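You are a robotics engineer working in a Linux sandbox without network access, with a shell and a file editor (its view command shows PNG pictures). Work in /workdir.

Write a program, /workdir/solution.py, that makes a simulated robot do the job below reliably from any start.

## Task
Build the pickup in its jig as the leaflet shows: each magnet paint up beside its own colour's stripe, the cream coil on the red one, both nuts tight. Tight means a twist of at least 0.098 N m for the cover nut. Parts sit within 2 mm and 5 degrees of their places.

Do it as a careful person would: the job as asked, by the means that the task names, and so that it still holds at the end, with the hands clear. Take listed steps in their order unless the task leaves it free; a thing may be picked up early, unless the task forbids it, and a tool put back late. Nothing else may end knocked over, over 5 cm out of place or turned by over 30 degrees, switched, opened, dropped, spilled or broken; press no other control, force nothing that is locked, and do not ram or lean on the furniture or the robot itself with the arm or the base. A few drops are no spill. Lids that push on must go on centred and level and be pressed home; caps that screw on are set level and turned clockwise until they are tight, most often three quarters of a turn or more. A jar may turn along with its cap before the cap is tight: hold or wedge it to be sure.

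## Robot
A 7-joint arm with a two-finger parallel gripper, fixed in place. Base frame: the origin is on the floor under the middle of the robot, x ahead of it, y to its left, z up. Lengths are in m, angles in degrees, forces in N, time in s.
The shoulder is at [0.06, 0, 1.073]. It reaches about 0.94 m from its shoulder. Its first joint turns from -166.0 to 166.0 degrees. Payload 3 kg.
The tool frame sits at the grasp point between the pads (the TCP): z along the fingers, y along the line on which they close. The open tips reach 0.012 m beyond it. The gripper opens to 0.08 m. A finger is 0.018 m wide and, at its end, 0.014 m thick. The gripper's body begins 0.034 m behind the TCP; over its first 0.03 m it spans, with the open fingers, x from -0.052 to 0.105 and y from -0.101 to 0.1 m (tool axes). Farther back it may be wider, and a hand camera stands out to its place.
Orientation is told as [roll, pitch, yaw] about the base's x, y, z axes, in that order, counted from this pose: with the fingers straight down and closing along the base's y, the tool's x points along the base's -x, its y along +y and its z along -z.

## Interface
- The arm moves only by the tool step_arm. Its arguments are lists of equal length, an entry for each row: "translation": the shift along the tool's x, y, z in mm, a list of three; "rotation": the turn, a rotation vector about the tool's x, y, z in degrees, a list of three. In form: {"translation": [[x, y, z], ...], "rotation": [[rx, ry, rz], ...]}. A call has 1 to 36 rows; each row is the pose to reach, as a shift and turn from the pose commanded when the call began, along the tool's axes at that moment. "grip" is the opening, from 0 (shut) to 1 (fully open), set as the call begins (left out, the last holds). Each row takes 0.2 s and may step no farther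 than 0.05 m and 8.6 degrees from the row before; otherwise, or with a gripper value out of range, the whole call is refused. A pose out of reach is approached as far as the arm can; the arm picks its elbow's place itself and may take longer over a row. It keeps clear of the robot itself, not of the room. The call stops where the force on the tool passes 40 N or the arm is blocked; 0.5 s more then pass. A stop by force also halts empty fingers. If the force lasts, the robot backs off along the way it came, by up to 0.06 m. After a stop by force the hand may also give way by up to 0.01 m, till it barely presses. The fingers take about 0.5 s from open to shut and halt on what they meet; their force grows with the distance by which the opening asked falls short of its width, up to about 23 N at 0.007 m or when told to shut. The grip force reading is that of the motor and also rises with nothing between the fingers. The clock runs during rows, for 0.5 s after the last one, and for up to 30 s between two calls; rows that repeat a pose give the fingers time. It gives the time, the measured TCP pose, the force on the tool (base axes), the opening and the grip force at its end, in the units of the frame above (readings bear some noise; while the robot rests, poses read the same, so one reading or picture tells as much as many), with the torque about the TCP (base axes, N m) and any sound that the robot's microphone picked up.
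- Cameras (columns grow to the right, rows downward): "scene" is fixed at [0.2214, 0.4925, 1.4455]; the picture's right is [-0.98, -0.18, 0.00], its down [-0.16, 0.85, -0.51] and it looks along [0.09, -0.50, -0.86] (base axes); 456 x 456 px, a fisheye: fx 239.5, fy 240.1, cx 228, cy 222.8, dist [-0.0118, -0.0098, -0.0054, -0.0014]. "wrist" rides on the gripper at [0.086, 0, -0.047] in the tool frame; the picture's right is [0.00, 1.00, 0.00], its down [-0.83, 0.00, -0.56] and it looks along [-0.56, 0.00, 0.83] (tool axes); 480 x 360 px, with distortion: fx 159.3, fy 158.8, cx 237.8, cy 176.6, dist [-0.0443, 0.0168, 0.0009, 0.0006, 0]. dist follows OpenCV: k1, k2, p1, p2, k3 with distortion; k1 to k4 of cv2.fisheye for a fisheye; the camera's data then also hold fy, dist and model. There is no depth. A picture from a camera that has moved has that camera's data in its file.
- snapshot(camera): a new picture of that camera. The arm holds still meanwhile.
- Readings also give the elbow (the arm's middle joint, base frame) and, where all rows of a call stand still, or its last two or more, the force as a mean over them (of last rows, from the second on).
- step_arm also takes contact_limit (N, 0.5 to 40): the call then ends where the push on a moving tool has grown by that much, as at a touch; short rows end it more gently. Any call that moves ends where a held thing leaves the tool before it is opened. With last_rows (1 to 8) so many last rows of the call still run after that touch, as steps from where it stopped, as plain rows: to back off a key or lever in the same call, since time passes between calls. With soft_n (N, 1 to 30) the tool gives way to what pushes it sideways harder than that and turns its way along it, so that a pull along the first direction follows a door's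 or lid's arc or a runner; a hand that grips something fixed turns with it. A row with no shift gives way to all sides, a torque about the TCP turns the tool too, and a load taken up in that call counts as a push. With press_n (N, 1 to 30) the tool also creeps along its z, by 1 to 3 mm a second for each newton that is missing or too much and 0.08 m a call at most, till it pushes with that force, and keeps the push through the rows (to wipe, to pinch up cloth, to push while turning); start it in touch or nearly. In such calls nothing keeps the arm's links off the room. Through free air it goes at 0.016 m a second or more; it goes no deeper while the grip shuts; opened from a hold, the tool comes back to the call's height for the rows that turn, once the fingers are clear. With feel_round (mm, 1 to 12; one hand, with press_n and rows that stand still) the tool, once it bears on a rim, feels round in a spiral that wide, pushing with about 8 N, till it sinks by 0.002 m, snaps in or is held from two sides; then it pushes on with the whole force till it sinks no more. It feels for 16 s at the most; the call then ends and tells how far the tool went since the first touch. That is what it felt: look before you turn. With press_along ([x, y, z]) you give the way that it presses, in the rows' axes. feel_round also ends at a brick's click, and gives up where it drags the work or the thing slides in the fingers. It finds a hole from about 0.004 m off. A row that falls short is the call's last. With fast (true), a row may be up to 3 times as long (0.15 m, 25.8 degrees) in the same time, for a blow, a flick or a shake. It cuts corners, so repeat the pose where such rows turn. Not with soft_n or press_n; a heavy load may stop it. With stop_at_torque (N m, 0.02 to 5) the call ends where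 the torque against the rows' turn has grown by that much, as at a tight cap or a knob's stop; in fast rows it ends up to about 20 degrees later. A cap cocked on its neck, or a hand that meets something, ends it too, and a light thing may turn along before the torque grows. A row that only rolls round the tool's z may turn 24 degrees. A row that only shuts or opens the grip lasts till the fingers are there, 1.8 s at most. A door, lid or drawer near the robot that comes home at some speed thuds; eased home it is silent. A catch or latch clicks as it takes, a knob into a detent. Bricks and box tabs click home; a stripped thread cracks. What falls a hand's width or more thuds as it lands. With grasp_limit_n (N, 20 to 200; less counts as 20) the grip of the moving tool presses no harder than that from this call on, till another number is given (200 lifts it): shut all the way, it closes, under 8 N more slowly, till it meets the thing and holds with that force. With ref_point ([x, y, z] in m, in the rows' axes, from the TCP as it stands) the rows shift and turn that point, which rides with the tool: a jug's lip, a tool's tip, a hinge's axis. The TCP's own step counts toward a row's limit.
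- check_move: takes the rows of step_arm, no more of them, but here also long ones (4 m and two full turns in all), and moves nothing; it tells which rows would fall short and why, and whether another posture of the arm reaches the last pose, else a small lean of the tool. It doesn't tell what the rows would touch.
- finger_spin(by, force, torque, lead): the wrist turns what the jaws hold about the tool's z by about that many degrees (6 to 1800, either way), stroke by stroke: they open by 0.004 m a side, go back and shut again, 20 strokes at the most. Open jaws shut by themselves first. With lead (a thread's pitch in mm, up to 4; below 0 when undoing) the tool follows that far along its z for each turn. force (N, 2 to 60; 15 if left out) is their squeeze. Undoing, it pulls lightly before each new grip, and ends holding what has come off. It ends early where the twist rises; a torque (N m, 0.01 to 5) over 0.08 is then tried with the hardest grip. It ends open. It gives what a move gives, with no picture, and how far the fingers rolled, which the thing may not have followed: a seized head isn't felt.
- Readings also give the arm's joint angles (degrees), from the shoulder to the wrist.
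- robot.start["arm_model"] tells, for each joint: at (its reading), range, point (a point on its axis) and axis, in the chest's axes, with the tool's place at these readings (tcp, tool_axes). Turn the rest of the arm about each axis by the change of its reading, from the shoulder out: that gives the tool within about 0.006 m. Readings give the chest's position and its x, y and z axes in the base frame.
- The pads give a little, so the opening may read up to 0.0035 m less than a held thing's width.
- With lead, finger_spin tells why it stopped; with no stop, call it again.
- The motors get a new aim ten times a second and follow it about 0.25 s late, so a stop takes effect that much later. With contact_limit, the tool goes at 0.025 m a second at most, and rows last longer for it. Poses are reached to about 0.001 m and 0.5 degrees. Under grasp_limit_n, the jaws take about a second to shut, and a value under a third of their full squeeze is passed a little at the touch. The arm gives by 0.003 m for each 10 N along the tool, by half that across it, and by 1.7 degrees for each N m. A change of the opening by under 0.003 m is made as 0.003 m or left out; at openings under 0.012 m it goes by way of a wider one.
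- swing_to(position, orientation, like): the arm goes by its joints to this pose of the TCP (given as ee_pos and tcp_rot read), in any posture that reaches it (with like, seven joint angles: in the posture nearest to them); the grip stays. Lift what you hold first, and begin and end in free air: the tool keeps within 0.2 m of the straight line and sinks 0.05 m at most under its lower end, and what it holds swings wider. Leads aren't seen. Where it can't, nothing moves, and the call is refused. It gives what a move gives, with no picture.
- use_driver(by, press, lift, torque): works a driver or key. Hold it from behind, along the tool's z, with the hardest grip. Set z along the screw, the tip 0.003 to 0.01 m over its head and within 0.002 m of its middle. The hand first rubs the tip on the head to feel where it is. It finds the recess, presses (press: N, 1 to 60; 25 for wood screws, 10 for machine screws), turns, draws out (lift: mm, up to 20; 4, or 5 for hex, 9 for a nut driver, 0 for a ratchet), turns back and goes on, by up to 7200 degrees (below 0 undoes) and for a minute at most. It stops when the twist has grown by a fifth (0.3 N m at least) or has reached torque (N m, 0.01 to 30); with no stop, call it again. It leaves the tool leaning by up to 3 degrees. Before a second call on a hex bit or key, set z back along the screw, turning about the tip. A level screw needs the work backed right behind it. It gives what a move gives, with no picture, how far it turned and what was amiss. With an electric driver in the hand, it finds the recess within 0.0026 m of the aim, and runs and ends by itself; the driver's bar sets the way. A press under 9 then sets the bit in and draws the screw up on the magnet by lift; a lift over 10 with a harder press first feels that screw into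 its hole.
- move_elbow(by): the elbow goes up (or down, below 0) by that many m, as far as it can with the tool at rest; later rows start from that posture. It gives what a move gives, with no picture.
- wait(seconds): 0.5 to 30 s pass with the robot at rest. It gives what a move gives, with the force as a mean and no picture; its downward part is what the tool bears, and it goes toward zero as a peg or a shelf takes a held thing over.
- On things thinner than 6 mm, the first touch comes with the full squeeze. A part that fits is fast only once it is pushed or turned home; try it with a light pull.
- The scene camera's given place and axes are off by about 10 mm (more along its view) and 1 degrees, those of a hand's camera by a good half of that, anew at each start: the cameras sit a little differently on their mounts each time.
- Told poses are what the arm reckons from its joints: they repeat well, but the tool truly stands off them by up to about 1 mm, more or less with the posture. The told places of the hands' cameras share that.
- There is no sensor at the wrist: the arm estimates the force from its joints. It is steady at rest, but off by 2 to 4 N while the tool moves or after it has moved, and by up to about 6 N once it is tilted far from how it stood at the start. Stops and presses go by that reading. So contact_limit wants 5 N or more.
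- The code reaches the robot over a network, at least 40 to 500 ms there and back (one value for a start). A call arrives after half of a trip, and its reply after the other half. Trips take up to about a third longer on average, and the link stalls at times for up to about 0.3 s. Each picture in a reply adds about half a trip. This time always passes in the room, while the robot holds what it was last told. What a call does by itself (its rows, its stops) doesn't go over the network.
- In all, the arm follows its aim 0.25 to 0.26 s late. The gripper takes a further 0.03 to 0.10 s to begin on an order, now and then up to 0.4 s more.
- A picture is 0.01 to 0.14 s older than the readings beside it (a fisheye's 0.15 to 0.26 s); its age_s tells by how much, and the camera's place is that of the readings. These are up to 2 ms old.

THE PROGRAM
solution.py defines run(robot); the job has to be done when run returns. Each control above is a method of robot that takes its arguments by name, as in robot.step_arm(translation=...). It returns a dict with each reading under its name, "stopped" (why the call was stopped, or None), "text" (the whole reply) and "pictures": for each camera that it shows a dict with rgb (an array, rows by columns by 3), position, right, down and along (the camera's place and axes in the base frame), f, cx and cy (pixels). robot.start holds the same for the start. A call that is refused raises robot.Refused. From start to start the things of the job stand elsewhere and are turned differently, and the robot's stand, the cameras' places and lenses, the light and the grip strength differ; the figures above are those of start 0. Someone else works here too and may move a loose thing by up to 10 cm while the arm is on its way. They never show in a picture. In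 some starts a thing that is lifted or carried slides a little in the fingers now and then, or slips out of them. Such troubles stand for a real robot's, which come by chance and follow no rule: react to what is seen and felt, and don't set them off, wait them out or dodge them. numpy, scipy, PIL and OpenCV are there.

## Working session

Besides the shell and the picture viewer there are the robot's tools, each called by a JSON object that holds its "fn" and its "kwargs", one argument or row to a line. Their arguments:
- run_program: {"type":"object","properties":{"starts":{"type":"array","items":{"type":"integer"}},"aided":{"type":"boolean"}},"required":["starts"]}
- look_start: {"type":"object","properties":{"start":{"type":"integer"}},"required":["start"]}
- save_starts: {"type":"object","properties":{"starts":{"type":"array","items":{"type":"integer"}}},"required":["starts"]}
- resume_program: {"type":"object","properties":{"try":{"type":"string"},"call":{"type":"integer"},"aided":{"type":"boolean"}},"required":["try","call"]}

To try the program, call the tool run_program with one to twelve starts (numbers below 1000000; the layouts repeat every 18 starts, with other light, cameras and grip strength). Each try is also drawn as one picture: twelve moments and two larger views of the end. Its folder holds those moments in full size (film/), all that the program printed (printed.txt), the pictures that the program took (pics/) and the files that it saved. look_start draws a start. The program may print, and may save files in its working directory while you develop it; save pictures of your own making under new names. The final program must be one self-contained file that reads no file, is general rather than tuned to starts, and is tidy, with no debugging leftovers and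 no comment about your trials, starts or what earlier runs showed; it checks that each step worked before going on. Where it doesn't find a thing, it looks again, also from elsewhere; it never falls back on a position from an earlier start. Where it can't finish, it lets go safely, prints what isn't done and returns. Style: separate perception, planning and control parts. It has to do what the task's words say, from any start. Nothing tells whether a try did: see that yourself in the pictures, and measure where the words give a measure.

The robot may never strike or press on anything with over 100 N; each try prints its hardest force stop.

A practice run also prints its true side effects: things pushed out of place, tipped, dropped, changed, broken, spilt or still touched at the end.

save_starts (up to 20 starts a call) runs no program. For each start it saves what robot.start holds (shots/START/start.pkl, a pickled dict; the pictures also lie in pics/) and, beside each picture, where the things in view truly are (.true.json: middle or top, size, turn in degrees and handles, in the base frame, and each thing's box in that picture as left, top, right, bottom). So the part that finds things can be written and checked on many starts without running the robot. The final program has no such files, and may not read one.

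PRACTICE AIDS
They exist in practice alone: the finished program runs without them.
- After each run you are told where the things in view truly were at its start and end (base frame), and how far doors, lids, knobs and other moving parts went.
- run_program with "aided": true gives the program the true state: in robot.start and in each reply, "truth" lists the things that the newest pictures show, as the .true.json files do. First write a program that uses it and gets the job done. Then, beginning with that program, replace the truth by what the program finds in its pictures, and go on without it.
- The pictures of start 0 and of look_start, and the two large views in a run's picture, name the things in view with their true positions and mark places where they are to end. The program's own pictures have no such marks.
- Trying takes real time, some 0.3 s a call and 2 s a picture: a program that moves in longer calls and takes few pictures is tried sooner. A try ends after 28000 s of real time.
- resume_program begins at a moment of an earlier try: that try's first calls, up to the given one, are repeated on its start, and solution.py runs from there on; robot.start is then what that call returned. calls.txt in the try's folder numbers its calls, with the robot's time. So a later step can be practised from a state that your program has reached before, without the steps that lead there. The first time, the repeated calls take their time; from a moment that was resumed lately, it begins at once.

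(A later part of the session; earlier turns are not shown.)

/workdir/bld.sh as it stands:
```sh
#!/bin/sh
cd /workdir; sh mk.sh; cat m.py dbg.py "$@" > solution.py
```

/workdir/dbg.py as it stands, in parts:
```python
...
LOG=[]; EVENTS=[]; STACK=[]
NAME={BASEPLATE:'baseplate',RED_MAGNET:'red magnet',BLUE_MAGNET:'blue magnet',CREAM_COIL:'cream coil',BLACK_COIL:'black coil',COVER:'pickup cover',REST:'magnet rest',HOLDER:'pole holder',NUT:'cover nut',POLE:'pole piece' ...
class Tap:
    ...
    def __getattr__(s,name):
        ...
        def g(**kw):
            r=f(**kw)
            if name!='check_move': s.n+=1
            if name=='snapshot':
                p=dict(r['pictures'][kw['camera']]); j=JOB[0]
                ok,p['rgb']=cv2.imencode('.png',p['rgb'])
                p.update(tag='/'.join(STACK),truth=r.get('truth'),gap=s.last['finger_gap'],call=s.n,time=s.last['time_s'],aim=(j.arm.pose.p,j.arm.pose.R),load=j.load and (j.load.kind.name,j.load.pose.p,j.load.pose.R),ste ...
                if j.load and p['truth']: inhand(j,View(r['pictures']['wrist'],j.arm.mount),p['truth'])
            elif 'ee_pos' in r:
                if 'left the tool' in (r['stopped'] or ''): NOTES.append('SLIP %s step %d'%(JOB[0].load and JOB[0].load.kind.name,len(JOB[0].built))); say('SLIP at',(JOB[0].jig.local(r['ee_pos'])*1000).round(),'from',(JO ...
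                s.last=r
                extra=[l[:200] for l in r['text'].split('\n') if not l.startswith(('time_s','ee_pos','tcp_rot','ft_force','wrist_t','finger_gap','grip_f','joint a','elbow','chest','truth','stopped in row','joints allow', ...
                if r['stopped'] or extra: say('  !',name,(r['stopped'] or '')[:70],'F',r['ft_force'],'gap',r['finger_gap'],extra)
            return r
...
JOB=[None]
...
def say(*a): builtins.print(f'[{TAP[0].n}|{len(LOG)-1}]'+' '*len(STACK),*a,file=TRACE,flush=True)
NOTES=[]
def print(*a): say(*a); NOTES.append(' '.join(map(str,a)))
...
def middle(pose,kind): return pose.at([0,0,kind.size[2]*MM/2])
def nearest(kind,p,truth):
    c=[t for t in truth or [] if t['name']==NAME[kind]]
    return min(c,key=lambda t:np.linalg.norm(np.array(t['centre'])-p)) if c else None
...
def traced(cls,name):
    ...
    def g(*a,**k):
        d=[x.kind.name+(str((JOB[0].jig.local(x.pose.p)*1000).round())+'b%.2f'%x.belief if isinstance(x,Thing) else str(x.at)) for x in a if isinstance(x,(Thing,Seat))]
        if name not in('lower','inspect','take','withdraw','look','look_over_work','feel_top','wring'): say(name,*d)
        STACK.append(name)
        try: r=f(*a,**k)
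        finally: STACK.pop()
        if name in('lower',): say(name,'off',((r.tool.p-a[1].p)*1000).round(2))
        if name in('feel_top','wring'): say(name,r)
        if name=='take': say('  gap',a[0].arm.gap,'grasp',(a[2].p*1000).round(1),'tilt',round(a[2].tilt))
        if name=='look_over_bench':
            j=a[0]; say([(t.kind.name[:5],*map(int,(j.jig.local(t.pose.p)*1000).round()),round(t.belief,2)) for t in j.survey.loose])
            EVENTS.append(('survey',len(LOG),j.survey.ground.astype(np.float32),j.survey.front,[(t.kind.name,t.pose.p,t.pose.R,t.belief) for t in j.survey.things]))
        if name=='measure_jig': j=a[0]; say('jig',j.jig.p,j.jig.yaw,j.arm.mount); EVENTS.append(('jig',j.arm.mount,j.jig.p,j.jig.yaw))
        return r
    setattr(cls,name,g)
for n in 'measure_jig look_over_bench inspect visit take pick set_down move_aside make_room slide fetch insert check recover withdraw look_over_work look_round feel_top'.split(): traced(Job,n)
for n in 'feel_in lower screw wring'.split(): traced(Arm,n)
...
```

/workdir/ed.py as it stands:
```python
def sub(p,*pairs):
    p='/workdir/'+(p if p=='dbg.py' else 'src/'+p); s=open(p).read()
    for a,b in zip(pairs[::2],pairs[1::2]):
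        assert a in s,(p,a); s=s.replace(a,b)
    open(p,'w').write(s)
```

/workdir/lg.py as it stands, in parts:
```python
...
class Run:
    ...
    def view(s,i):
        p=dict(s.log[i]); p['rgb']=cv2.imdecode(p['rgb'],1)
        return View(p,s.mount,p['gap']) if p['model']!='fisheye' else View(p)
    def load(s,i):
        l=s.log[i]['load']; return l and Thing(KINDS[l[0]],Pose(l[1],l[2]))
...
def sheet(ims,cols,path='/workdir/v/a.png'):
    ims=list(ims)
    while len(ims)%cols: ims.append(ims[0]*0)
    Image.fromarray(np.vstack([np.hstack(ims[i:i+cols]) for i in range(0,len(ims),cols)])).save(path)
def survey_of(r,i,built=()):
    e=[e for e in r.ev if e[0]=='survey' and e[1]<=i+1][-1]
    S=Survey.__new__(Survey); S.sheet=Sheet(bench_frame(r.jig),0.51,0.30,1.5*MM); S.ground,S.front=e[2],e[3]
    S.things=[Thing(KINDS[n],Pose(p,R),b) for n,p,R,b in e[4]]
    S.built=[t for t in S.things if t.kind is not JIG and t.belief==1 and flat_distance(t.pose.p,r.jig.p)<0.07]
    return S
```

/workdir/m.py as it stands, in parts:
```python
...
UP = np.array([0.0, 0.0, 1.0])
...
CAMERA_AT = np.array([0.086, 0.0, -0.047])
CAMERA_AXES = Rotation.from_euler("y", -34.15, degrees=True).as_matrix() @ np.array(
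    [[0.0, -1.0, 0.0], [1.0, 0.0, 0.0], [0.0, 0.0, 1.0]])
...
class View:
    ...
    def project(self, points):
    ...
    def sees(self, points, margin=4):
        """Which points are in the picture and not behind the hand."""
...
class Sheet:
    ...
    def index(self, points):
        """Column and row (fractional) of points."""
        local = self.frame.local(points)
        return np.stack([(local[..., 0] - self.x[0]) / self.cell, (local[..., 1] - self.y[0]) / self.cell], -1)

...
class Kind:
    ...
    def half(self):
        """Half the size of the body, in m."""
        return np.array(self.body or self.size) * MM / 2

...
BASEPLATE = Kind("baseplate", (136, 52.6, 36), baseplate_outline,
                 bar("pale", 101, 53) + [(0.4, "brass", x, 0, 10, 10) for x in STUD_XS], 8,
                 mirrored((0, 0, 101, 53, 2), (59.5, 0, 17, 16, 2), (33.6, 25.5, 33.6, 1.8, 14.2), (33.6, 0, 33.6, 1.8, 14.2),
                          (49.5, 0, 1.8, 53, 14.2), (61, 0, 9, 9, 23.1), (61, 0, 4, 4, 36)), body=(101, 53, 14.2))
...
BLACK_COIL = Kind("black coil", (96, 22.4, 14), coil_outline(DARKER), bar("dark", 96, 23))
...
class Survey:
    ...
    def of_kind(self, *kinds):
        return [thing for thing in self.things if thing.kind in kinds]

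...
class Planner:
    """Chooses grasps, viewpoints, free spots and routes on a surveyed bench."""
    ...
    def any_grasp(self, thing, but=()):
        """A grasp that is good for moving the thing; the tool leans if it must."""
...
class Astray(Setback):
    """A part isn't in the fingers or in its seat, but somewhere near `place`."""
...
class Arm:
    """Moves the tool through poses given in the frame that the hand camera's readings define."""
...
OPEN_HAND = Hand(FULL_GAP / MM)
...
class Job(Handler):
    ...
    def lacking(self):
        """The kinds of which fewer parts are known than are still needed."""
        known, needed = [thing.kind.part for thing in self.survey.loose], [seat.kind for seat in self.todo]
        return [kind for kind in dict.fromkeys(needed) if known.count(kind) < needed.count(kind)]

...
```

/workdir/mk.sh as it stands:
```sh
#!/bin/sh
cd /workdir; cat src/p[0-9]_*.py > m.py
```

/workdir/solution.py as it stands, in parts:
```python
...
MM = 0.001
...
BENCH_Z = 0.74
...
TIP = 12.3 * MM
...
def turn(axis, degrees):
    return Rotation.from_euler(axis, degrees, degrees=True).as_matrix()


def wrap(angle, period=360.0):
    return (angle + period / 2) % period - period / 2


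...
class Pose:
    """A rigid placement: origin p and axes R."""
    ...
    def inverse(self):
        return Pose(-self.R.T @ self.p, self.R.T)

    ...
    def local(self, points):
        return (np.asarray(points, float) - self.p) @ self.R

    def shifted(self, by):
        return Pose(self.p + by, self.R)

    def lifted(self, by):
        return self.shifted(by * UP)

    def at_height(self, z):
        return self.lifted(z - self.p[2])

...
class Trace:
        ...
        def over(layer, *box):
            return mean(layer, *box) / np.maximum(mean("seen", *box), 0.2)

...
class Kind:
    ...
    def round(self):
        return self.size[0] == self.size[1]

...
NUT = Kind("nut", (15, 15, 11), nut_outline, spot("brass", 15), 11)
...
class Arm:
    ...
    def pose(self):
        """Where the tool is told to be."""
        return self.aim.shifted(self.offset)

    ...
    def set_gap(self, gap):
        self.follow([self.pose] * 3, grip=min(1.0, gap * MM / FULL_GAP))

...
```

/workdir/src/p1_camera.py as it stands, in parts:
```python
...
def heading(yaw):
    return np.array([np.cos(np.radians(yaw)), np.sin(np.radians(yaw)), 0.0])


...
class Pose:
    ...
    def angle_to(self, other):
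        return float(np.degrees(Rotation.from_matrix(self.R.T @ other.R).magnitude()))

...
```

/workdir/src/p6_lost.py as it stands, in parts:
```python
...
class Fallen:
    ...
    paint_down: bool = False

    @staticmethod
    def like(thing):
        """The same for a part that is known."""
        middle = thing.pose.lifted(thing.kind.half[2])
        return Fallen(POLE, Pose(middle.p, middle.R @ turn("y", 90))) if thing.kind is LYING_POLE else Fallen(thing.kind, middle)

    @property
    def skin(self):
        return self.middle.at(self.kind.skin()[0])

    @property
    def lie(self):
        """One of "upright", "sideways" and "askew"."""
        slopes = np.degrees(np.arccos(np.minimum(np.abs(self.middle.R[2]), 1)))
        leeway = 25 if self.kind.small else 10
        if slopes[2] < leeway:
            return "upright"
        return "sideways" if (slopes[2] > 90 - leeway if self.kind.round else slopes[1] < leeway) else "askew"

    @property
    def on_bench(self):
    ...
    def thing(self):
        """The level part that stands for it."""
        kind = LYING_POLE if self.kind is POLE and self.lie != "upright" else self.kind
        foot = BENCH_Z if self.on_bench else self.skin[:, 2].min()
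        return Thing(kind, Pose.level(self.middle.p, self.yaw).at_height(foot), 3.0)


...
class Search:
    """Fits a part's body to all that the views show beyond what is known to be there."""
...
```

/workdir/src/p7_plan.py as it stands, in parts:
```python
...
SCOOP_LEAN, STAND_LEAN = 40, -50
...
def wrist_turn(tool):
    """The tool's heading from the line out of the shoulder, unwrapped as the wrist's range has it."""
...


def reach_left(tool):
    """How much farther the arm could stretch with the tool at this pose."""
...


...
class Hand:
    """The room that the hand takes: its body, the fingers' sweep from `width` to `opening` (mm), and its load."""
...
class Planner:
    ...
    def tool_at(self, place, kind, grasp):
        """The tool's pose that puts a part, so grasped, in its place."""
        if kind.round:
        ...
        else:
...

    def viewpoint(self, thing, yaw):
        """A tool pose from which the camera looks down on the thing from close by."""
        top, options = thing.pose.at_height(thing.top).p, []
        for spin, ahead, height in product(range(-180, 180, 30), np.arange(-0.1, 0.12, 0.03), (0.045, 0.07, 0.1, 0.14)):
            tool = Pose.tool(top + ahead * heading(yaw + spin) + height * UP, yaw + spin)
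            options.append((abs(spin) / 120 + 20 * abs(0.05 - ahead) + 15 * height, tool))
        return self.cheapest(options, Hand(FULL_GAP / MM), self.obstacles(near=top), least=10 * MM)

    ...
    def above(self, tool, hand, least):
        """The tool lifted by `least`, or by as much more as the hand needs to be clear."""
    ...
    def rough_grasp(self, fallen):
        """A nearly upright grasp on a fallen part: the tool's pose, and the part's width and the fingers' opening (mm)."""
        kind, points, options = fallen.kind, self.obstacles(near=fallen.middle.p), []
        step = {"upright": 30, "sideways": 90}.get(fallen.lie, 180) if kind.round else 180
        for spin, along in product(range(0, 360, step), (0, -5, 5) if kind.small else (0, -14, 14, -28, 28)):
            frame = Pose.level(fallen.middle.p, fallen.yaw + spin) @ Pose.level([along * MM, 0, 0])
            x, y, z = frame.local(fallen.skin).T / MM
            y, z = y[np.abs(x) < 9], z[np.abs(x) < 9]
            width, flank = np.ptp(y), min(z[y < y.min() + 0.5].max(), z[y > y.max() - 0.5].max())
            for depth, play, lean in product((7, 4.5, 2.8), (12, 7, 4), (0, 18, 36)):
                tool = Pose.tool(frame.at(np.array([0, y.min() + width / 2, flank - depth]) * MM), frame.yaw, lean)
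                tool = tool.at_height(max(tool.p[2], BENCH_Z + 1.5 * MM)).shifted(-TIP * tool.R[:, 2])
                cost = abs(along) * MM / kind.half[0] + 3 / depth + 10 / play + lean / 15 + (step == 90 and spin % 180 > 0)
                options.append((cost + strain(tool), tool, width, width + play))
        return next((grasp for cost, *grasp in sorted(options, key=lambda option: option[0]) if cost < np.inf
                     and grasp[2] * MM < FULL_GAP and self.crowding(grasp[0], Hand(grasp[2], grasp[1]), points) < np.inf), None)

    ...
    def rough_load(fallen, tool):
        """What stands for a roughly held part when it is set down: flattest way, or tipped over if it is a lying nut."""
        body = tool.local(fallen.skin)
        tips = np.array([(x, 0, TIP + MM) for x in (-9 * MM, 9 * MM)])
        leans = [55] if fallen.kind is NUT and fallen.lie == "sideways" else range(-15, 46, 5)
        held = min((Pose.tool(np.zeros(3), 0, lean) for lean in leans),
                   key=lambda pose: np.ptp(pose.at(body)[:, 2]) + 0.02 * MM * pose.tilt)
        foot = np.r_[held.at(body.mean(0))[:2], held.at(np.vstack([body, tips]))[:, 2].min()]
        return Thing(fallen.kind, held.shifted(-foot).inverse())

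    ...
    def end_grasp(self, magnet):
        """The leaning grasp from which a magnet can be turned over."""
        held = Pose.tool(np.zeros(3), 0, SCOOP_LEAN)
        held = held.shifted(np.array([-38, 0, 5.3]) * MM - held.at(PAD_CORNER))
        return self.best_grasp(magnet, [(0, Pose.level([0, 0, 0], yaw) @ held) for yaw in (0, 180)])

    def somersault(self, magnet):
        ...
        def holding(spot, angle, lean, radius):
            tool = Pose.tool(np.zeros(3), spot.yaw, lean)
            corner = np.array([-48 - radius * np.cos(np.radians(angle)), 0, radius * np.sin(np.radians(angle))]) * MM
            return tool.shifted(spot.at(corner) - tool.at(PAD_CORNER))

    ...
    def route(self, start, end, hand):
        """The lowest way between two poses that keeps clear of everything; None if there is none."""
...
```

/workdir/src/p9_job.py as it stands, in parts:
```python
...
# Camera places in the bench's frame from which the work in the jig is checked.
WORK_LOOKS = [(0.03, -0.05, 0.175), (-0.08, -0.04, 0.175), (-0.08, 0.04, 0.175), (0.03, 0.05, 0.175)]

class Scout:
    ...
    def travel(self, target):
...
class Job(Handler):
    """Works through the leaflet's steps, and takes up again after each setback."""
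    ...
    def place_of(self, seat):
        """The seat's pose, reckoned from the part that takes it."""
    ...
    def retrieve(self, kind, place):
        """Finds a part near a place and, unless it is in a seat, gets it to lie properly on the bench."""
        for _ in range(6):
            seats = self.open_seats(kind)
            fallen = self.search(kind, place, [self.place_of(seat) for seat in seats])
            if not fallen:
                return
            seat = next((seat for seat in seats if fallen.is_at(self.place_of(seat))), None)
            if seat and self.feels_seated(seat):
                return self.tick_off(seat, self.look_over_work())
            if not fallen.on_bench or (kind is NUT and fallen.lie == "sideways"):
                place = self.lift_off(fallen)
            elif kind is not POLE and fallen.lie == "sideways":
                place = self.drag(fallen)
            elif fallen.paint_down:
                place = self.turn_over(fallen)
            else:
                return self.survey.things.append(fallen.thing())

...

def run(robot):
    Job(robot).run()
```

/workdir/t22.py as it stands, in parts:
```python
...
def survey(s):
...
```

```bash
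cd /workdir; python3 - <<'E'
from ed import sub
sub('p9_job.py','WORK_LOOKS = [(0.03, -0.05, 0.175), (-0.08, -0.04, 0.175), (-0.08, 0.04, 0.175), (0.03, 0.05, 0.175)]','WORK_LOOKS = [(0.09, -0.05, 0.175), (-0.03, -0.05, 0.175), (-0.03, 0.05, 0.175), (0.09, 0.05, 0.175)]')
sub('p7_plan.py','np.array([-38, 0, 5.3])','np.array([38, 0, 5.3])','np.array([-48 - radius * np.cos(np.radians(angle)), 0,','np.array([48 + radius * np.cos(np.radians(angle)), 0,',
'''        step = {"upright": 30, "sideways": 90}.get(fallen.lie, 180) if kind.round else 180
''','''        step = {"upright": 30, "sideways": 90}.get(fallen.lie, 180) if kind.round else 180
        best_lean = -18 if fallen.to_be_tipped else 0
''','(12, 7, 4), (0, 18, 36)):','(12, 7, 4), (0, -18, 18, 36)):',
'''                tool = tool.at_height(max(tool.p[2], BENCH_Z + 1.5 * MM)).shifted(-TIP * tool.R[:, 2])
                cost = abs(along) * MM / kind.half[0] + 3 / depth + 10 / play + lean / 15 + (step == 90 and spin % 180 > 0)
''','''                lowest = BENCH_Z + (1.5 + 9 * abs(tool.R[2, 0])) * MM
                tool = tool.at_height(max(tool.p[2], lowest)).shifted(-TIP * tool.R[:, 2])
                cost = (abs(along) * MM / kind.half[0] + 3 / depth + 10 / play + abs(lean - best_lean) / 15
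                        + 2 * (step == 90 and spin % 180 > 0))
''','leans = [55] if fallen.kind is NUT and fallen.lie == "sideways" else range(-15, 46, 5)','leans = [SCOOP_LEAN] if fallen.to_be_tipped else range(-15, SCOOP_LEAN, 5)',
'''"""What stands for a roughly held part when it is set down: flattest way, or tipped over if it is a lying nut."""''','''"""What stands for a roughly held part when it is set down: its flattest way, unless it is to tip over."""''')
sub('p6_lost.py','''    @property
    def yaw(self):''','''    @property
    def to_be_tipped(self):
        """A nut on its side falls onto its face if it is let go at a slant."""
        return self.kind is NUT and self.lie == "sideways"

    @property
    def yaw(self):''')
sub('p9_job.py','(kind is NUT and fallen.lie == "sideways")','fallen.to_be_tipped')
s=open('dbg.py').read()
s=s.replace('j.load','j.arm.load').replace('JOB[0].load','JOB[0].arm.load')
s=s.replace("""for n in 'measure_jig look_over_bench inspect visit take pick set_down move_aside make_room slide fetch insert check recover withdraw look_over_work look_round feel_top'.split(): traced(Job,n)""",
"""for n in 'measure_jig look_over_bench inspect visit take pick set_down move_aside make_room slide fetch insert recover let_go look_over_work look_round touch search retrieve drag lift_off turn_over straighten_arm feels_seated tick_off'.split(): traced(Job,n)""")
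s=s.replace("('lower','inspect','take','withdraw','look','look_over_work','feel_top','wring')","('lower','inspect','take','let_go','look','look_over_work','touch','wring','look_round','search','feels_seated','pick')").replace("if name in('feel_top','wring'): say(name,r)","if name in('touch','wring'): say(name,round(r,1))")
s=s.replace("def run(robot):","""_seated=seated_pose
def seated_pose(thing,views):
    r=_seated(thing,views)
    if 'tick_off' not in STACK or not r: say('  seated',thing.kind.name,r and ((JOB[0].jig.local(r.p)*1000).round(1),round(wrap(r.yaw-JOB[0].jig.yaw),1)))
    return r
_find=Search.find
def find(s,kind,seats=()):
    f=_find(s,kind,seats); j=JOB[0]
    EVENTS.append(('find',len(LOG),len(s.witnesses),kind.name,s.sheet.frame.p,[(t.kind.name,t.pose.p,t.pose.R,t.belief,t in j.built) for t in j.survey.things],[(p.p,p.R) for p in seats],RECORD[0],f and (f.middle.p,f.middle.R,f.paint_down)))
    tr=[t for p in LOG[-10:] for t in p['truth'] or []]
    if f:
        t=nearest(kind,f.middle.p,tr)
        say('  FOUND',kind.name,(j.jig.local(f.middle.p)*1000).round(),f.lie,'tilt',round(f.middle.tilt),'bench',f.on_bench,'down',f.paint_down,*(('| true',((t['centre']-f.middle.p)*1000).round(1),'tilt',t['tilt'],'yaw',round(wrap(t['yaw']-f.yaw,180))) if t else ()))
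    else: say('  NOT FOUND',kind.name,sorted({(*map(int,(j.jig.local(t['centre'])*1000).round()),t['tilt']) for t in tr if t['name']==NAME[kind]}))
    return f
Search.find=find
RECORD=[None]
_Record=Record
def Record(views,strays): RECORD[0]=len(LOG); return _Record(views,strays)
import os,re
START=int((re.findall(r'start(\\d+)',os.getcwd()) or [0])[-1])
RNG=np.random.default_rng(START); DROPPED={}
DROP={}
_insert=Job.insert
def insert(j,seat):
    p=DROP.get(seat.kind,0) if 100<=START<1000 else 0
    if DROPPED.get(seat,0)<np.ceil(p) and RNG.random()<p-DROPPED.get(seat,0):
        DROPPED[seat]=DROPPED.get(seat,0)+1; arm=j.arm; load=arm.load
        tool=j.planner.tool_at(j.place_of(seat),seat.kind,load.pose.inverse())
        u=RNG.random()
        at=tool.p+RNG.normal(size=3)*(0.012,0.012,0) if u<0.35 else j.jig.at(RNG.uniform(-1,1,3)*(0.1,0.065,0)) if u<0.85 else (arm.pose.p+tool.p)/2
        t=Pose(np.r_[at[:2],BENCH_Z+0.03],turn('z',RNG.normal()*15)@tool.R@turn('yx',RNG.normal(size=2)*(10,6)))
        t=j.planner.above(t,Hand(arm.gap+10,arm.gap,load=load),0).lifted(RNG.uniform(0.006,0.025))
        j.travel(t); NOTES.append('DROP '+seat.kind.name); say('DROP',seat.kind.name,(j.jig.local((t@load.pose).p)*1000).round())
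        arm.set_gap(arm.gap+10)
        raise Astray('dropped',load.kind,arm.pose.at(load.pose.p))
    return _insert(j,seat)
Job.insert=insert
def run(robot):""")
open('dbg.py','w').write(s)
E
echo 'DROP.update({POLE:0.5,NUT:1,RED_MAGNET:1,BLUE_MAGNET:1,BLACK_COIL:1,CREAM_COIL:1,BASEPLATE:1,COVER:1})' > drop.py; sh bld.sh drop.py; python3 -c "
import ast;ast.parse(open('solution.py').read())"
```

```text
(no output)
```

{"fn": "run_program", "kwargs": {
  "starts": [4,108],
  "aided": true
}}

```text
start 4: the program ran to its end; ended at 1662 s after 1107 calls; force stops 0; side effects: none; picture: runs/026_start4/film.png
truly, at the start (base frame, m): baseplate middle [0.28, 0.476, 0.758], turned 61.0 degrees; red magnet middle [0.296, 0.791, 0.757], turned -23.0 degrees; cream coil middle [0.387, 0.346, 0.747], turned -100.0 degrees; blue magnet middle [0.317, 0.841, 0.757], turned -23.0 degrees; black coil middle [0.495, 0.38, 0.747], turned -51.0 degrees; pole piece middle [0.43, 0.643, 0.75], turned 177.0 degrees; pole piece middle [0.404, 0.702, 0.75], turned 45.0 degrees; pole piece middle [0.368, 0.622, 0.762], turned -4.0 degrees; pole piece middle [0.074, 0.709, 0.75], turned 47.0 degrees; pole piece middle [0.374, 0.544, 0.762], turned 123.0 degrees; pole piece middle [0.409, 0.538, 0.762], turned 162.0 degrees; pole piece middle [0.378, 0.723, 0.75], turned 107.0 degrees; pole piece middle [0.022, 0.743, 0.75], turned -105.0 degrees; pole piece middle [0.268, 0.589, 0.75], turned 45.0 degrees; pickup cover middle [0.572, 0.451, 0.748], turned -64.0 degrees; cover nut middle [0.595, 0.574, 0.745], turned 33.0 degrees
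truly, at the end (base frame, m): baseplate middle [0.388, 0.579, 0.77], turned 135.0 degrees; pickup cover middle [0.388, 0.579, 0.769], turned 135.0 degrees; cover nut middle [0.345, 0.622, 0.783], turned 77.0 degrees; cover nut middle [0.679, 0.366, 0.745], turned -108.0 degrees; cage nut middle [0.699, 0.216, 0.905], turned -45.0 degrees; burnt valve middle [0.622, 0.315, 0.786], turned -45.0 degrees; valve holder middle [0.622, 0.315, 0.75], turned -41.0 degrees; pickup leaflet middle [0.67, 0.736, 0.873], turned -51.0 degrees; rectifier valve middle [0.725, 0.19, 0.843], turned -45.0 degrees; valve cage middle [0.765, 0.15, 0.864], turned -45.0 degrees; amplifier chassis middle [0.793, 0.177, 0.826], turned -45.0 degrees; amplifier leaflet middle [0.991, 0.376, 0.873], turned -45.0 degrees
['1x Setback: the arm fell short of its aim', "6x Setback: the nut isn't where it was seen", '1x Not done: nut']
END todo 1 calls 1107 pics 415 t 1662.2

start 108: the program ran to its end; ended at 696 s after 444 calls; force stops 0; side effects: none; picture: runs/026_start108/film.png
truly, at the start (base frame, m): baseplate middle [0.313, 0.402, 0.758], turned 144.0 degrees; red magnet middle [0.283, 0.62, 0.757], turned -43.0 degrees; cream coil middle [0.411, 0.239, 0.747], turned 138.0 degrees; blue magnet middle [0.32, 0.66, 0.757], turned -43.0 degrees; black coil middle [0.494, 0.247, 0.747], turned 145.0 degrees; pole piece middle [0.465, 0.435, 0.762], turned -87.0 degrees; pole piece middle [0.369, 0.305, 0.75], turned 88.0 degrees; pole piece middle [0.426, 0.632, 0.75], turned -116.0 degrees; pickup cover middle [0.572, 0.373, 0.748], turned -9.0 degrees; cover nut middle [0.704, 0.417, 0.745], turned -130.0 degrees; cover nut middle [0.742, 0.382, 0.745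], turned 174.0 degrees; burnt valve middle [0.658, 0.209, 0.786], turned -45.0 degrees; cage nut middle [0.734, 0.11, 0.905], turned -45.0 degrees; valve holder middle [0.658, 0.209, 0.75], turned -41.0 degrees; rectifier valve middle [0.761, 0.083, 0.843], turned -45.0 degrees
truly, at the end (base frame, m): baseplate middle [0.355, 0.502, 0.774], turned 145.0 degrees; red magnet middle [0.283, 0.62, 0.757], turned -43.0 degrees; cream coil middle [0.411, 0.239, 0.747], turned 138.0 degrees; blue magnet middle [0.32, 0.66, 0.757], turned -43.0 degrees; black coil middle [0.494, 0.247, 0.747], turned 145.0 degrees; pole piece middle [0.211, 0.412, 0.75], turned -146.0 degrees; pole piece middle [0.179, 0.473, 0.75], turned 177.0 degrees; pole piece middle [0.153, 0.457, 0.75], turned -82.0 degrees; pole piece middle [0.119, 0.517, 0.75], turned 156.0 degrees; pole piece middle [0.343, 0.776, 0.75], turned 97.0 degrees; pole piece middle [0.539, 0.504, 0.75], turned -134.0 degrees; pole piece middle [0.369, 0.305, 0.75], turned 88.0 degrees; pole piece middle [0.426, 0.632, 0.75], turned -116.0 degrees; pickup cover middle [0.572, 0.373, 0.748], turned -9.0 degrees; pole holder middle [0.218, 0.557, 0.748], turned -45.0 degrees; magnet rest middle [0.302, 0.64, 0.747], turned -43.0 degrees
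['1x DROP baseplate', '1x Setback: dropped', '4x Setback: the fingers shut to 0 mm on the baseplate', "1x Setback: the baseplate isn't where it was seen", '1x Not done: baseplate, red magnet, blue magnet, black coil, cream coil, ']
END todo 18 calls 444 pics 191 t 696.2
```

```bash
cd /workdir; grep -v "held \|lower off" runs/026_start4/trace.txt | cut -c1-170 | grep -v "seen \| visit " | head -90; grep -n "nut" runs/026_start4/trace.txt | tail -22 | cut -c1-200; echo; grep -A40 DROP runs/026_start108/trace.txt | cut -c1-200
```

```text
[0|-1] recover
[0|-1]  measure_jig
[26|12]  jig [0.3859 0.5779 0.752 ] -45.143528999633105 [ 0.0013  0.0064  0.0025 -0.017   0.0019 -0.0014  0.0001]
[26|12]  look_over_bench
[68|33]  [('cover', 220, 41, -12, 1.91), ('basep', -4, -148, -12, 1.79), ('cream', 164, -163, -12, 1.77), ('black', 216, -64, -12, 1.72), ('red m', -214, 85, 2, 1.94), ('
[68|33] move_aside pole piece[-44.  17.   0.]b1.84
[77|37]     gap 8.3 grasp [ 0.   0.  25.3] tilt 0
[78|37]  set_down
[85|39] move_aside pole piece[ 15. -33.   0.]b1.48
[94|43]     gap 8.3 grasp [ 0.   0.  25.3] tilt 0
[95|43]  set_down
[98|44]      ! step_arm stopped in row 6: the force on the tool changed by as much as was aske F [-0.4, -0.3, 1.3] gap 0.0083 []
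[102|45] move_aside pole piece[ 44. -13.   0.]b1.43
[111|49]     gap 7.9 grasp [ 0.   0.  25.3] tilt 0
[112|49]  set_down
[115|50]      ! step_arm stopped in row 7: the force on the tool changed by as much as was aske F [1.6, -0.3, 0.8] gap 0.0079 []
[128|55] fetch baseplate(0, 0, 0)
[137|59]     gap 52.6 grasp [26.  -0.  19.3] tilt 0
[138|59] insert baseplate(0, 0, 0)
[149|62]      ! step_arm stopped in row 10: the force on the tool changed by as much as was ask F [1.4, 0.8, 0.3] gap 0.0 []
[150|63]  touch 0.7
[162|67]   seated baseplate (array([0.1, 0.1, 0. ]), -0.1)
[162|67] tick_off baseplate(0, 0, 0)
[162|67] fetch red magnet(0, -12.8, 2)
[164|68]  move_aside red magnet[-214.   86.    2.]b1.94
[171|71]      gap 21.6 grasp [ 0.  -2.6 13.8] tilt 12
[172|71]   set_down
[175|72]       ! step_arm stopped in row 7: the force on the tool changed by as much as was aske F [-0.2, -1.0, 1.4] gap 0.0216 []
[188|77]     gap 21.2 grasp [ 0.   0.  13.8] tilt 0
[189|77] insert red magnet(0, -12.8, 2)
[200|80]      ! step_arm stopped in row 10: the force on the tool changed by as much as was ask F [0.3, 0.2, 0.1] gap 0.0 []
[201|81]  touch 0.7
[213|85]   seated red magnet (array([  0.8, -12.6,   2. ]), -0.0)
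[213|85] tick_off red magnet(0, -12.8, 2)
[213|85] fetch blue magnet(0, 12.8, 2)
[215|86]  move_aside blue magnet[-236.  136.    2.]b1.92
[215|86]   make_room blue magnet[-236.  136.    2.]b1.92
[215|86]    slide magnet rest[-224.  110.  -12.]b1.00
[224|90]       gap 7.199999999999999 grasp [ 29.  -47.3  20.2] tilt 6
[230|91]  move_aside blue magnet[-188.   92.    2.]b1.92
[237|94]      gap 21.6 grasp [ 1.3 -1.3 14. ] tilt 8
[238|94]   set_down
[241|95]       ! step_arm stopped in row 7: the force on the tool changed by as much as was aske F [0.5, -1.2, 0.3] gap 0.0212 []
[254|100]     gap 21.2 grasp [ 0.   0.  14.8] tilt 0
[255|100] insert blue magnet(0, 12.8, 2)
[266|103]      ! step_arm stopped in row 10: the force on the tool changed by as much as was ask F [1.4, 0.0, 0.2] gap 0.0 []
[267|104]  touch 0.6
[279|108]   seated blue magnet (array([ 0.4, 13.4,  2. ]), -0.0)
[279|108] tick_off blue magnet(0, 12.8, 2)
[279|108] slide magnet rest[-176.   67.  -12.]b1.00
[288|112]    gap 6.8 grasp [-29.  -30.   20.3] tilt 0
[292|112] fetch black coil(0, 12.8, 8)
[293|112] Setback: the arm fell short of its aim
[293|112] recover
[296|112]  look_over_bench
[296|112]   straighten_arm
[343|133]  [('cover', 220, 41, -12, 1.95), ('cream', 164, -163, -12, 1.74), ('black', 216, -64, -12, 1.72), ('magne', -209, 89, -12, 1.74), ('nut', 149, 144, -12, 2.02), 
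[343|133] fetch black coil(0, 12.8, 8)
[352|137]     gap 22.0 grasp [ 0.   0.  19.3] tilt 0
[353|137] insert black coil(0, 12.8, 8)
[364|140]      ! step_arm stopped in row 10: the force on the tool changed by as much as was ask F [-1.0, -1.2, 3.9] gap 0.0 []
[365|141]  touch 0.6
[377|145]   seated black coil (array([ 0.5, 13.4,  8. ]), 0.0)
[377|145] tick_off black coil(0, 12.8, 8)
[377|145] fetch cream coil(0, -12.8, 8)
[386|149]     gap 21.6 grasp [ 0.   0.  22.8] tilt 0
[387|149] insert cream coil(0, -12.8, 8)
[398|152]      ! step_arm stopped in row 10: the force on the tool changed by as much as was ask F [0.6, -1.6, 1.9] gap 0.0 []
[399|153]  touch 0.7
[411|157]   seated cream coil (array([  0., -12.,   8.]), 0.1)
[411|157] tick_off cream coil(0, -12.8, 8)
[411|157] fetch pole piece(-36, 12.8, 8)
[420|161]     gap 8.3 grasp [ 0.   0.  25.3] tilt 0
[421|161] insert pole piece(-36, 12.8, 8)
[433|165]  touch 0.5
[445|169] tick_off pole piece(-36, 12.8, 8)
[445|169] fetch pole piece(-36, -12.8, 8)
[454|173]     gap 8.3 grasp [ 0.   0.  25.3] tilt 0
[455|173] insert pole piece(-36, -12.8, 8)
[459|175]  feel_in
[468|177]      ! step_arm stopped in row 10: the force on the tool changed by as much as was ask F [-0.1, -2.1, 2.3] gap 0.0 []
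[469|178]  touch 0.6
[481|182] tick_off pole piece(-36, -12.8, 8)
[481|182] fetch pole piece(-18, 12.8, 8)
[490|186]     gap 8.3 grasp [ 0.   0.  25.3] tilt 0
[491|186] insert pole piece(-18, 12.8, 8)
[503|190]  touch 0.5
[515|194] tick_off pole piece(-18, 12.8, 8)
[515|194] fetch pole piece(-18, -12.8, 8)
[524|198]     gap 8.3 grasp [ 0.   0.  25.3] tilt 0
349:[895|326] Setback: the nut isn't where it was seen
353:[945|347]  [('magne', -208, 89, -12, 1.76), ('nut', 356, 57, -12, 1.97)]
354:[945|347] fetch nut(61.0, 0, 25)
355:[945|347]  visit nut[356.  57. -12.]b1.97
356:[947|348]      seen nut 1 shown 0.00 moved [0. 0.] 0.0 | true [ 1.5 -0.3 -0.5]  tilt 0
357:[947|348] Setback: the nut isn't where it was seen
361:[997|369]  [('magne', -208, 89, -12, 1.75), ('nut', 356, 57, -12, 1.95)]
362:[997|369] fetch nut(61.0, 0, 25)
363:[997|369]  visit nut[356.  57. -12.]b1.95
364:[999|370]      seen nut 1 shown 0.00 moved [0. 0.] 0.0 | true [ 1.6 -0.2 -0.5]  tilt 0
365:[999|370] Setback: the nut isn't where it was seen
369:[1049|391]  [('magne', -208, 89, -12, 1.78), ('nut', 356, 57, -12, 1.99)]
370:[1049|391] fetch nut(61.0, 0, 25)
371:[1049|391]  visit nut[356.  57. -12.]b1.99
372:[1051|392]      seen nut 1 shown 0.00 moved [0. 0.] 0.0 | true [ 1.6 -0.2 -0.5]  tilt 0
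373:[1051|392] Setback: the nut isn't where it was seen
377:[1101|413]  [('magne', -208, 89, -12, 1.71), ('nut', 356, 58, -12, 2.0)]
378:[1101|413] fetch nut(61.0, 0, 25)
379:[1101|413]  visit nut[356.  58. -12.]b2.00
380:[1103|414]      seen nut 1 shown 0.00 moved [ 0. -0.] 0.0 | true [ 1.3 -0.2 -0.5]  tilt 0
381:[1103|414] Setback: the nut isn't where it was seen
382:[1107|414] Not done: nut

[105|47] DROP baseplate [-59. -15.  37.]
[106|47] Setback: dropped
[106|47] recover
[109|47]  retrieve
[130|57]      FOUND baseplate [-68. -16.  12.] upright tilt 0 bench False down False | true [-3.8 -0.9 10.9] tilt 6 yaw -1
[130|57]   lift_off
[135|59]    lower off [-0.73  0.53 -0.04]
[136|59] Setback: the fingers shut to 0 mm on the baseplate
[136|59] recover
[139|59]  look_over_bench
[139|59]   straighten_arm
[186|80]  [('cover', 175, 36, -12, 2.07), ('basep', 185, 192, -12, 1.15), ('cream', 156, -173, -12, 1.96), ('black', 209, -109, -12, 1.87), ('red m', -204, 6, 2, 1.89), ('blue ', -206, 60, 2, 1.82), (
[186|80]    FOUND nut [-112.  -25.   -6.] upright tilt 0 bench True down False | true [ 377.2 -117.8   -0.5] tilt 0 yaw 50
[186|80]  retrieve
[207|90]      FOUND nut [-108.  -14.   -6.] upright tilt 0 bench True down False | true [ 366.3 -123.1   -0.5] tilt 0 yaw 50
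[207|90] fetch baseplate(0, 0, 0)
[207|90]  visit baseplate[185. 192. -12.]b1.15
[209|91]      seen baseplate 1 shown 0.44 moved [0.3 2. ] 1.8 | true [-332.6   25.1   16. ] 39.9 tilt 6
[209|91] Setback: the baseplate isn't where it was seen
[209|91] recover
[212|91]  look_over_bench
[212|91]   straighten_arm
[259|112]  [('cover', 175, 36, -12, 2.08), ('cream', 156, -173, -12, 2.0), ('black', 209, -109, -12, 1.88), ('red m', -204, 6, 2, 1.88), ('blue ', -206, 60, 2, 1.84), ('magne', -205, 33, -12, 1.0), ('
[259|112]    FOUND baseplate [-66. -20.  12.] upright tilt 0 bench False down False | true [-5.3 -0.6  9.9] tilt 6 yaw -1
[259|112]  retrieve
[280|122]      FOUND baseplate [-67. -16.  12.] upright tilt 0 bench False down False | true [-6.6 -4.2  9.9] tilt 6 yaw -7
[280|122]   lift_off
[285|124]    lower off [-0.08 -0.18 -0.11]
[286|124] Setback: the fingers shut to 0 mm on the baseplate
[286|124] recover
[289|124]  look_over_bench
[289|124]   straighten_arm
[336|145]  [('cover', 175, 36, -12, 2.07), ('cream', 156, -173, -12, 1.99), ('black', 209, -109, -12, 1.89), ('red m', -204, 6, 2, 1.89), ('blue ', -206, 60, 2, 1.83), ('magne', -205, 33, -12, 1.0), (
[336|145]    FOUND baseplate [-71. -21.   4.] upright tilt 2 bench False down False | true [-2.4 -5.6 17.7] tilt 6 yaw -6
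[336|145]  retrieve
[357|155]      FOUND baseplate [-67. -24.  12.] upright tilt 0 bench False down False | true [-4.  -0.4  9.9] tilt 6 yaw 0
[357|155]   lift_off
[362|157]    lower off [-0.04 -0.16  0.55]
[363|157] Setback: the fingers shut to 0 mm on the baseplate
[363|157] recover
[366|157]  look_over_bench
```

```bash
cd /workdir; grep -n "^293\|^292\|^29[01]" runs/026_start4/calls.txt | cut -c1-400; sed -n '/^\[288/,/^\[296/p' runs/026_start4/trace.txt | cut -c1-200; cat > t41.py <<'E'
from lg import *
r=Run(26,4); S=survey_of(r,348); P=Planner(S); nut=S.of_kind(NUT)[-1]; nut=[t for t in S.of_kind(NUT) if r.jig.local(t.pose.p)[0]>0.3][0]
v=r.view(348); print(r.jig.local(v.tool.p),v.tool.yaw-r.jig.yaw, v.sees(nut.pose.p), r.log[112]['joints'],r.log[111]['joints'])
g=P.any_grasp(nut); print(g and (g.p,g.tilt,(nut.pose@g).yaw-r.jig.yaw))
g=S.ground.copy(); im=cv2.applyColorMap(np.clip((g-BENCH_Z)*1500,0,255).astype(np.uint8),cv2.COLORMAP_TURBO)[...,::-1].copy()
cv2.circle(im,tuple(S.sheet.index(nut.pose.p).astype(int)),5,(255,255,255),-1)
a=np.clip(v.rgb,0,255).astype(np.uint8); cv2.circle(a,tuple(v.project(nut.pose.p).astype(int)),8,(255,0,255),1)
b=np.clip(r.view(336).rgb,0,255).astype(np.uint8)
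sheet([a,b,im[::-1][20:380,200:680]],3)
E
python3 t41.py
```

```text
290:290 394.9 s step_arm
291:291 396.4 s step_arm
292:292 398.0 s step_arm
293:293 402.9 s step_arm
[288|112]    gap 6.8 grasp [-29.  -30.   20.3] tilt 0
[292|112] fetch black coil(0, 12.8, 8)
[292|112]  visit black coil[216. -64. -12.]b1.72
[293|112] Setback: the arm fell short of its aim
[293|112] recover
[296|112]  look_over_bench
[0.26  0.113 0.044] 150.35914614775882 False [66.3, 65.3, 12.4, 62.6, -14.2, 53.5, 11.5] [66.3, 65.3, 12.4, 62.7, -14.2, 53.4, 11.5]
(array([-0.011,  0.006,  0.017]), 42.0, 150.00000101501396)
```

View /workdir/v/a.png

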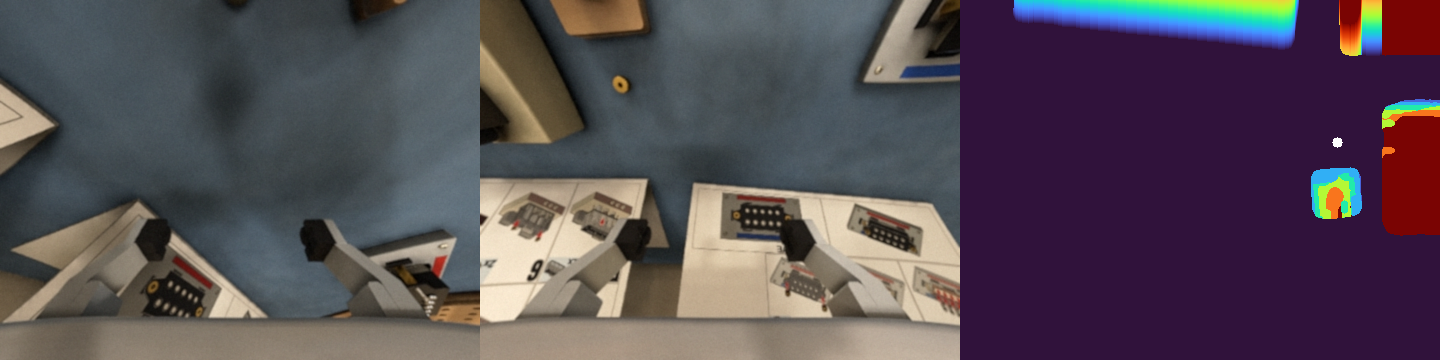

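```bash
cd /workdir; python3 - <<'E'
from ed import sub
sub('p7_plan.py','''        for spin, ahead, height in product(range(-180, 180, 30), np.arange(-0.1, 0.12, 0.03), (0.045, 0.07, 0.1, 0.14)):
            tool = Pose.tool(top + ahead * heading(yaw + spin) + height * UP, yaw + spin)
            options.append((abs(spin) / 120 + 20 * abs(0.05 - ahead) + 15 * height, tool))
''','''        for spin, ahead, height, lean in product(range(-180, 180, 30), np.arange(-0.1, 0.12, 0.03),
                                                 (0.045, 0.07, 0.1, 0.14), (0, 35)):
            tool = Pose.tool(top + ahead * heading(yaw + spin) + height * UP, yaw + spin, lean)
            _, down, away = (tool @ Pose(CAMERA_AT, CAMERA_AXES)).local(top)
            if -0.8 < down / away < 0.6:
                options.append((abs(spin) / 120 + 20 * abs(0.05 - ahead) + 15 * height + lean / 35, tool))
''',
'''        for spin, along in product(range(0, 360, step), (0, -5, 5) if kind.small else (0, -14, 14, -28, 28)):
''','''        offsets = (0, -5, 5) if kind.small else (-28, 28, -38, 38) if kind is BASEPLATE else (0, -14, 14, -28, 28)
        for spin, along in product(range(0, 360, step), offsets):
''')
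sub('dbg.py','def run(robot):','''_follow=Arm.follow
def follow(a,poses,**o):
    start=a.pose; r=_follow(a,poses,**o)
    if not r and not a.reply['stopped']: say('  short',((a.pose.p-poses[-1].p)*1000).round(),round(a.pose.angle_to(poses[-1])),'turn',round(wrist_turn(start)),round(wrist_turn(poses[-1])),'rows',len(poses),a.reply['joint angles'],list(o))
    return r
Arm.follow=follow
def run(robot):''')
E
sh bld.sh drop.py; cat > t41.py <<'E'
from lg import *
r=Run(26,4); S=survey_of(r,348); P=Planner(S); nut=[t for t in S.of_kind(NUT) if r.jig.local(t.pose.p)[0]>0.3][0]
g=P.any_grasp(nut); t0=time.time(); v=P.viewpoint(nut,(nut.pose@g).yaw); print(r.jig.local(v.p),v.yaw-r.jig.yaw,v.tilt,time.time()-t0)
a=P.above(nut.pose@g,OPEN_HAND,0.02); print(r.jig.local(a.p),(a@Pose(CAMERA_AT,CAMERA_AXES)).local(nut.pose.p), len(P.route(v,a,OPEN_HAND)))
S=survey_of(r,112); P=Planner(S); c=S.of_kind(BLACK_COIL)[0]; v=P.viewpoint(c,(c.pose@P.any_grasp(c)).yaw)
s=Pose(*r.log[112]['aim']); print(wrist_turn(s),wrist_turn(v),reach_left(s),reach_left(v))
E
python3 t41.py
```

```text
[0.312 0.082 0.044] 150.00000101501396 34.999999999999986 0.0999455451965332
[0.345 0.064 0.049] [0.    0.041 0.149] 5
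-6.429331426096468 -87.87919436822952 0.03582450817216243 0.22984010963507034
```

```bash
cd /workdir; cat >> drop.py <<'E'
_stock=Job.take_stock
def stock(j):
    if j.survey and not j.lacking() and 'dropped' in NOTES[-1]: return
    _stock(j)
Job.take_stock=stock
E
sh bld.sh drop.py
```

```text
(no output)
```

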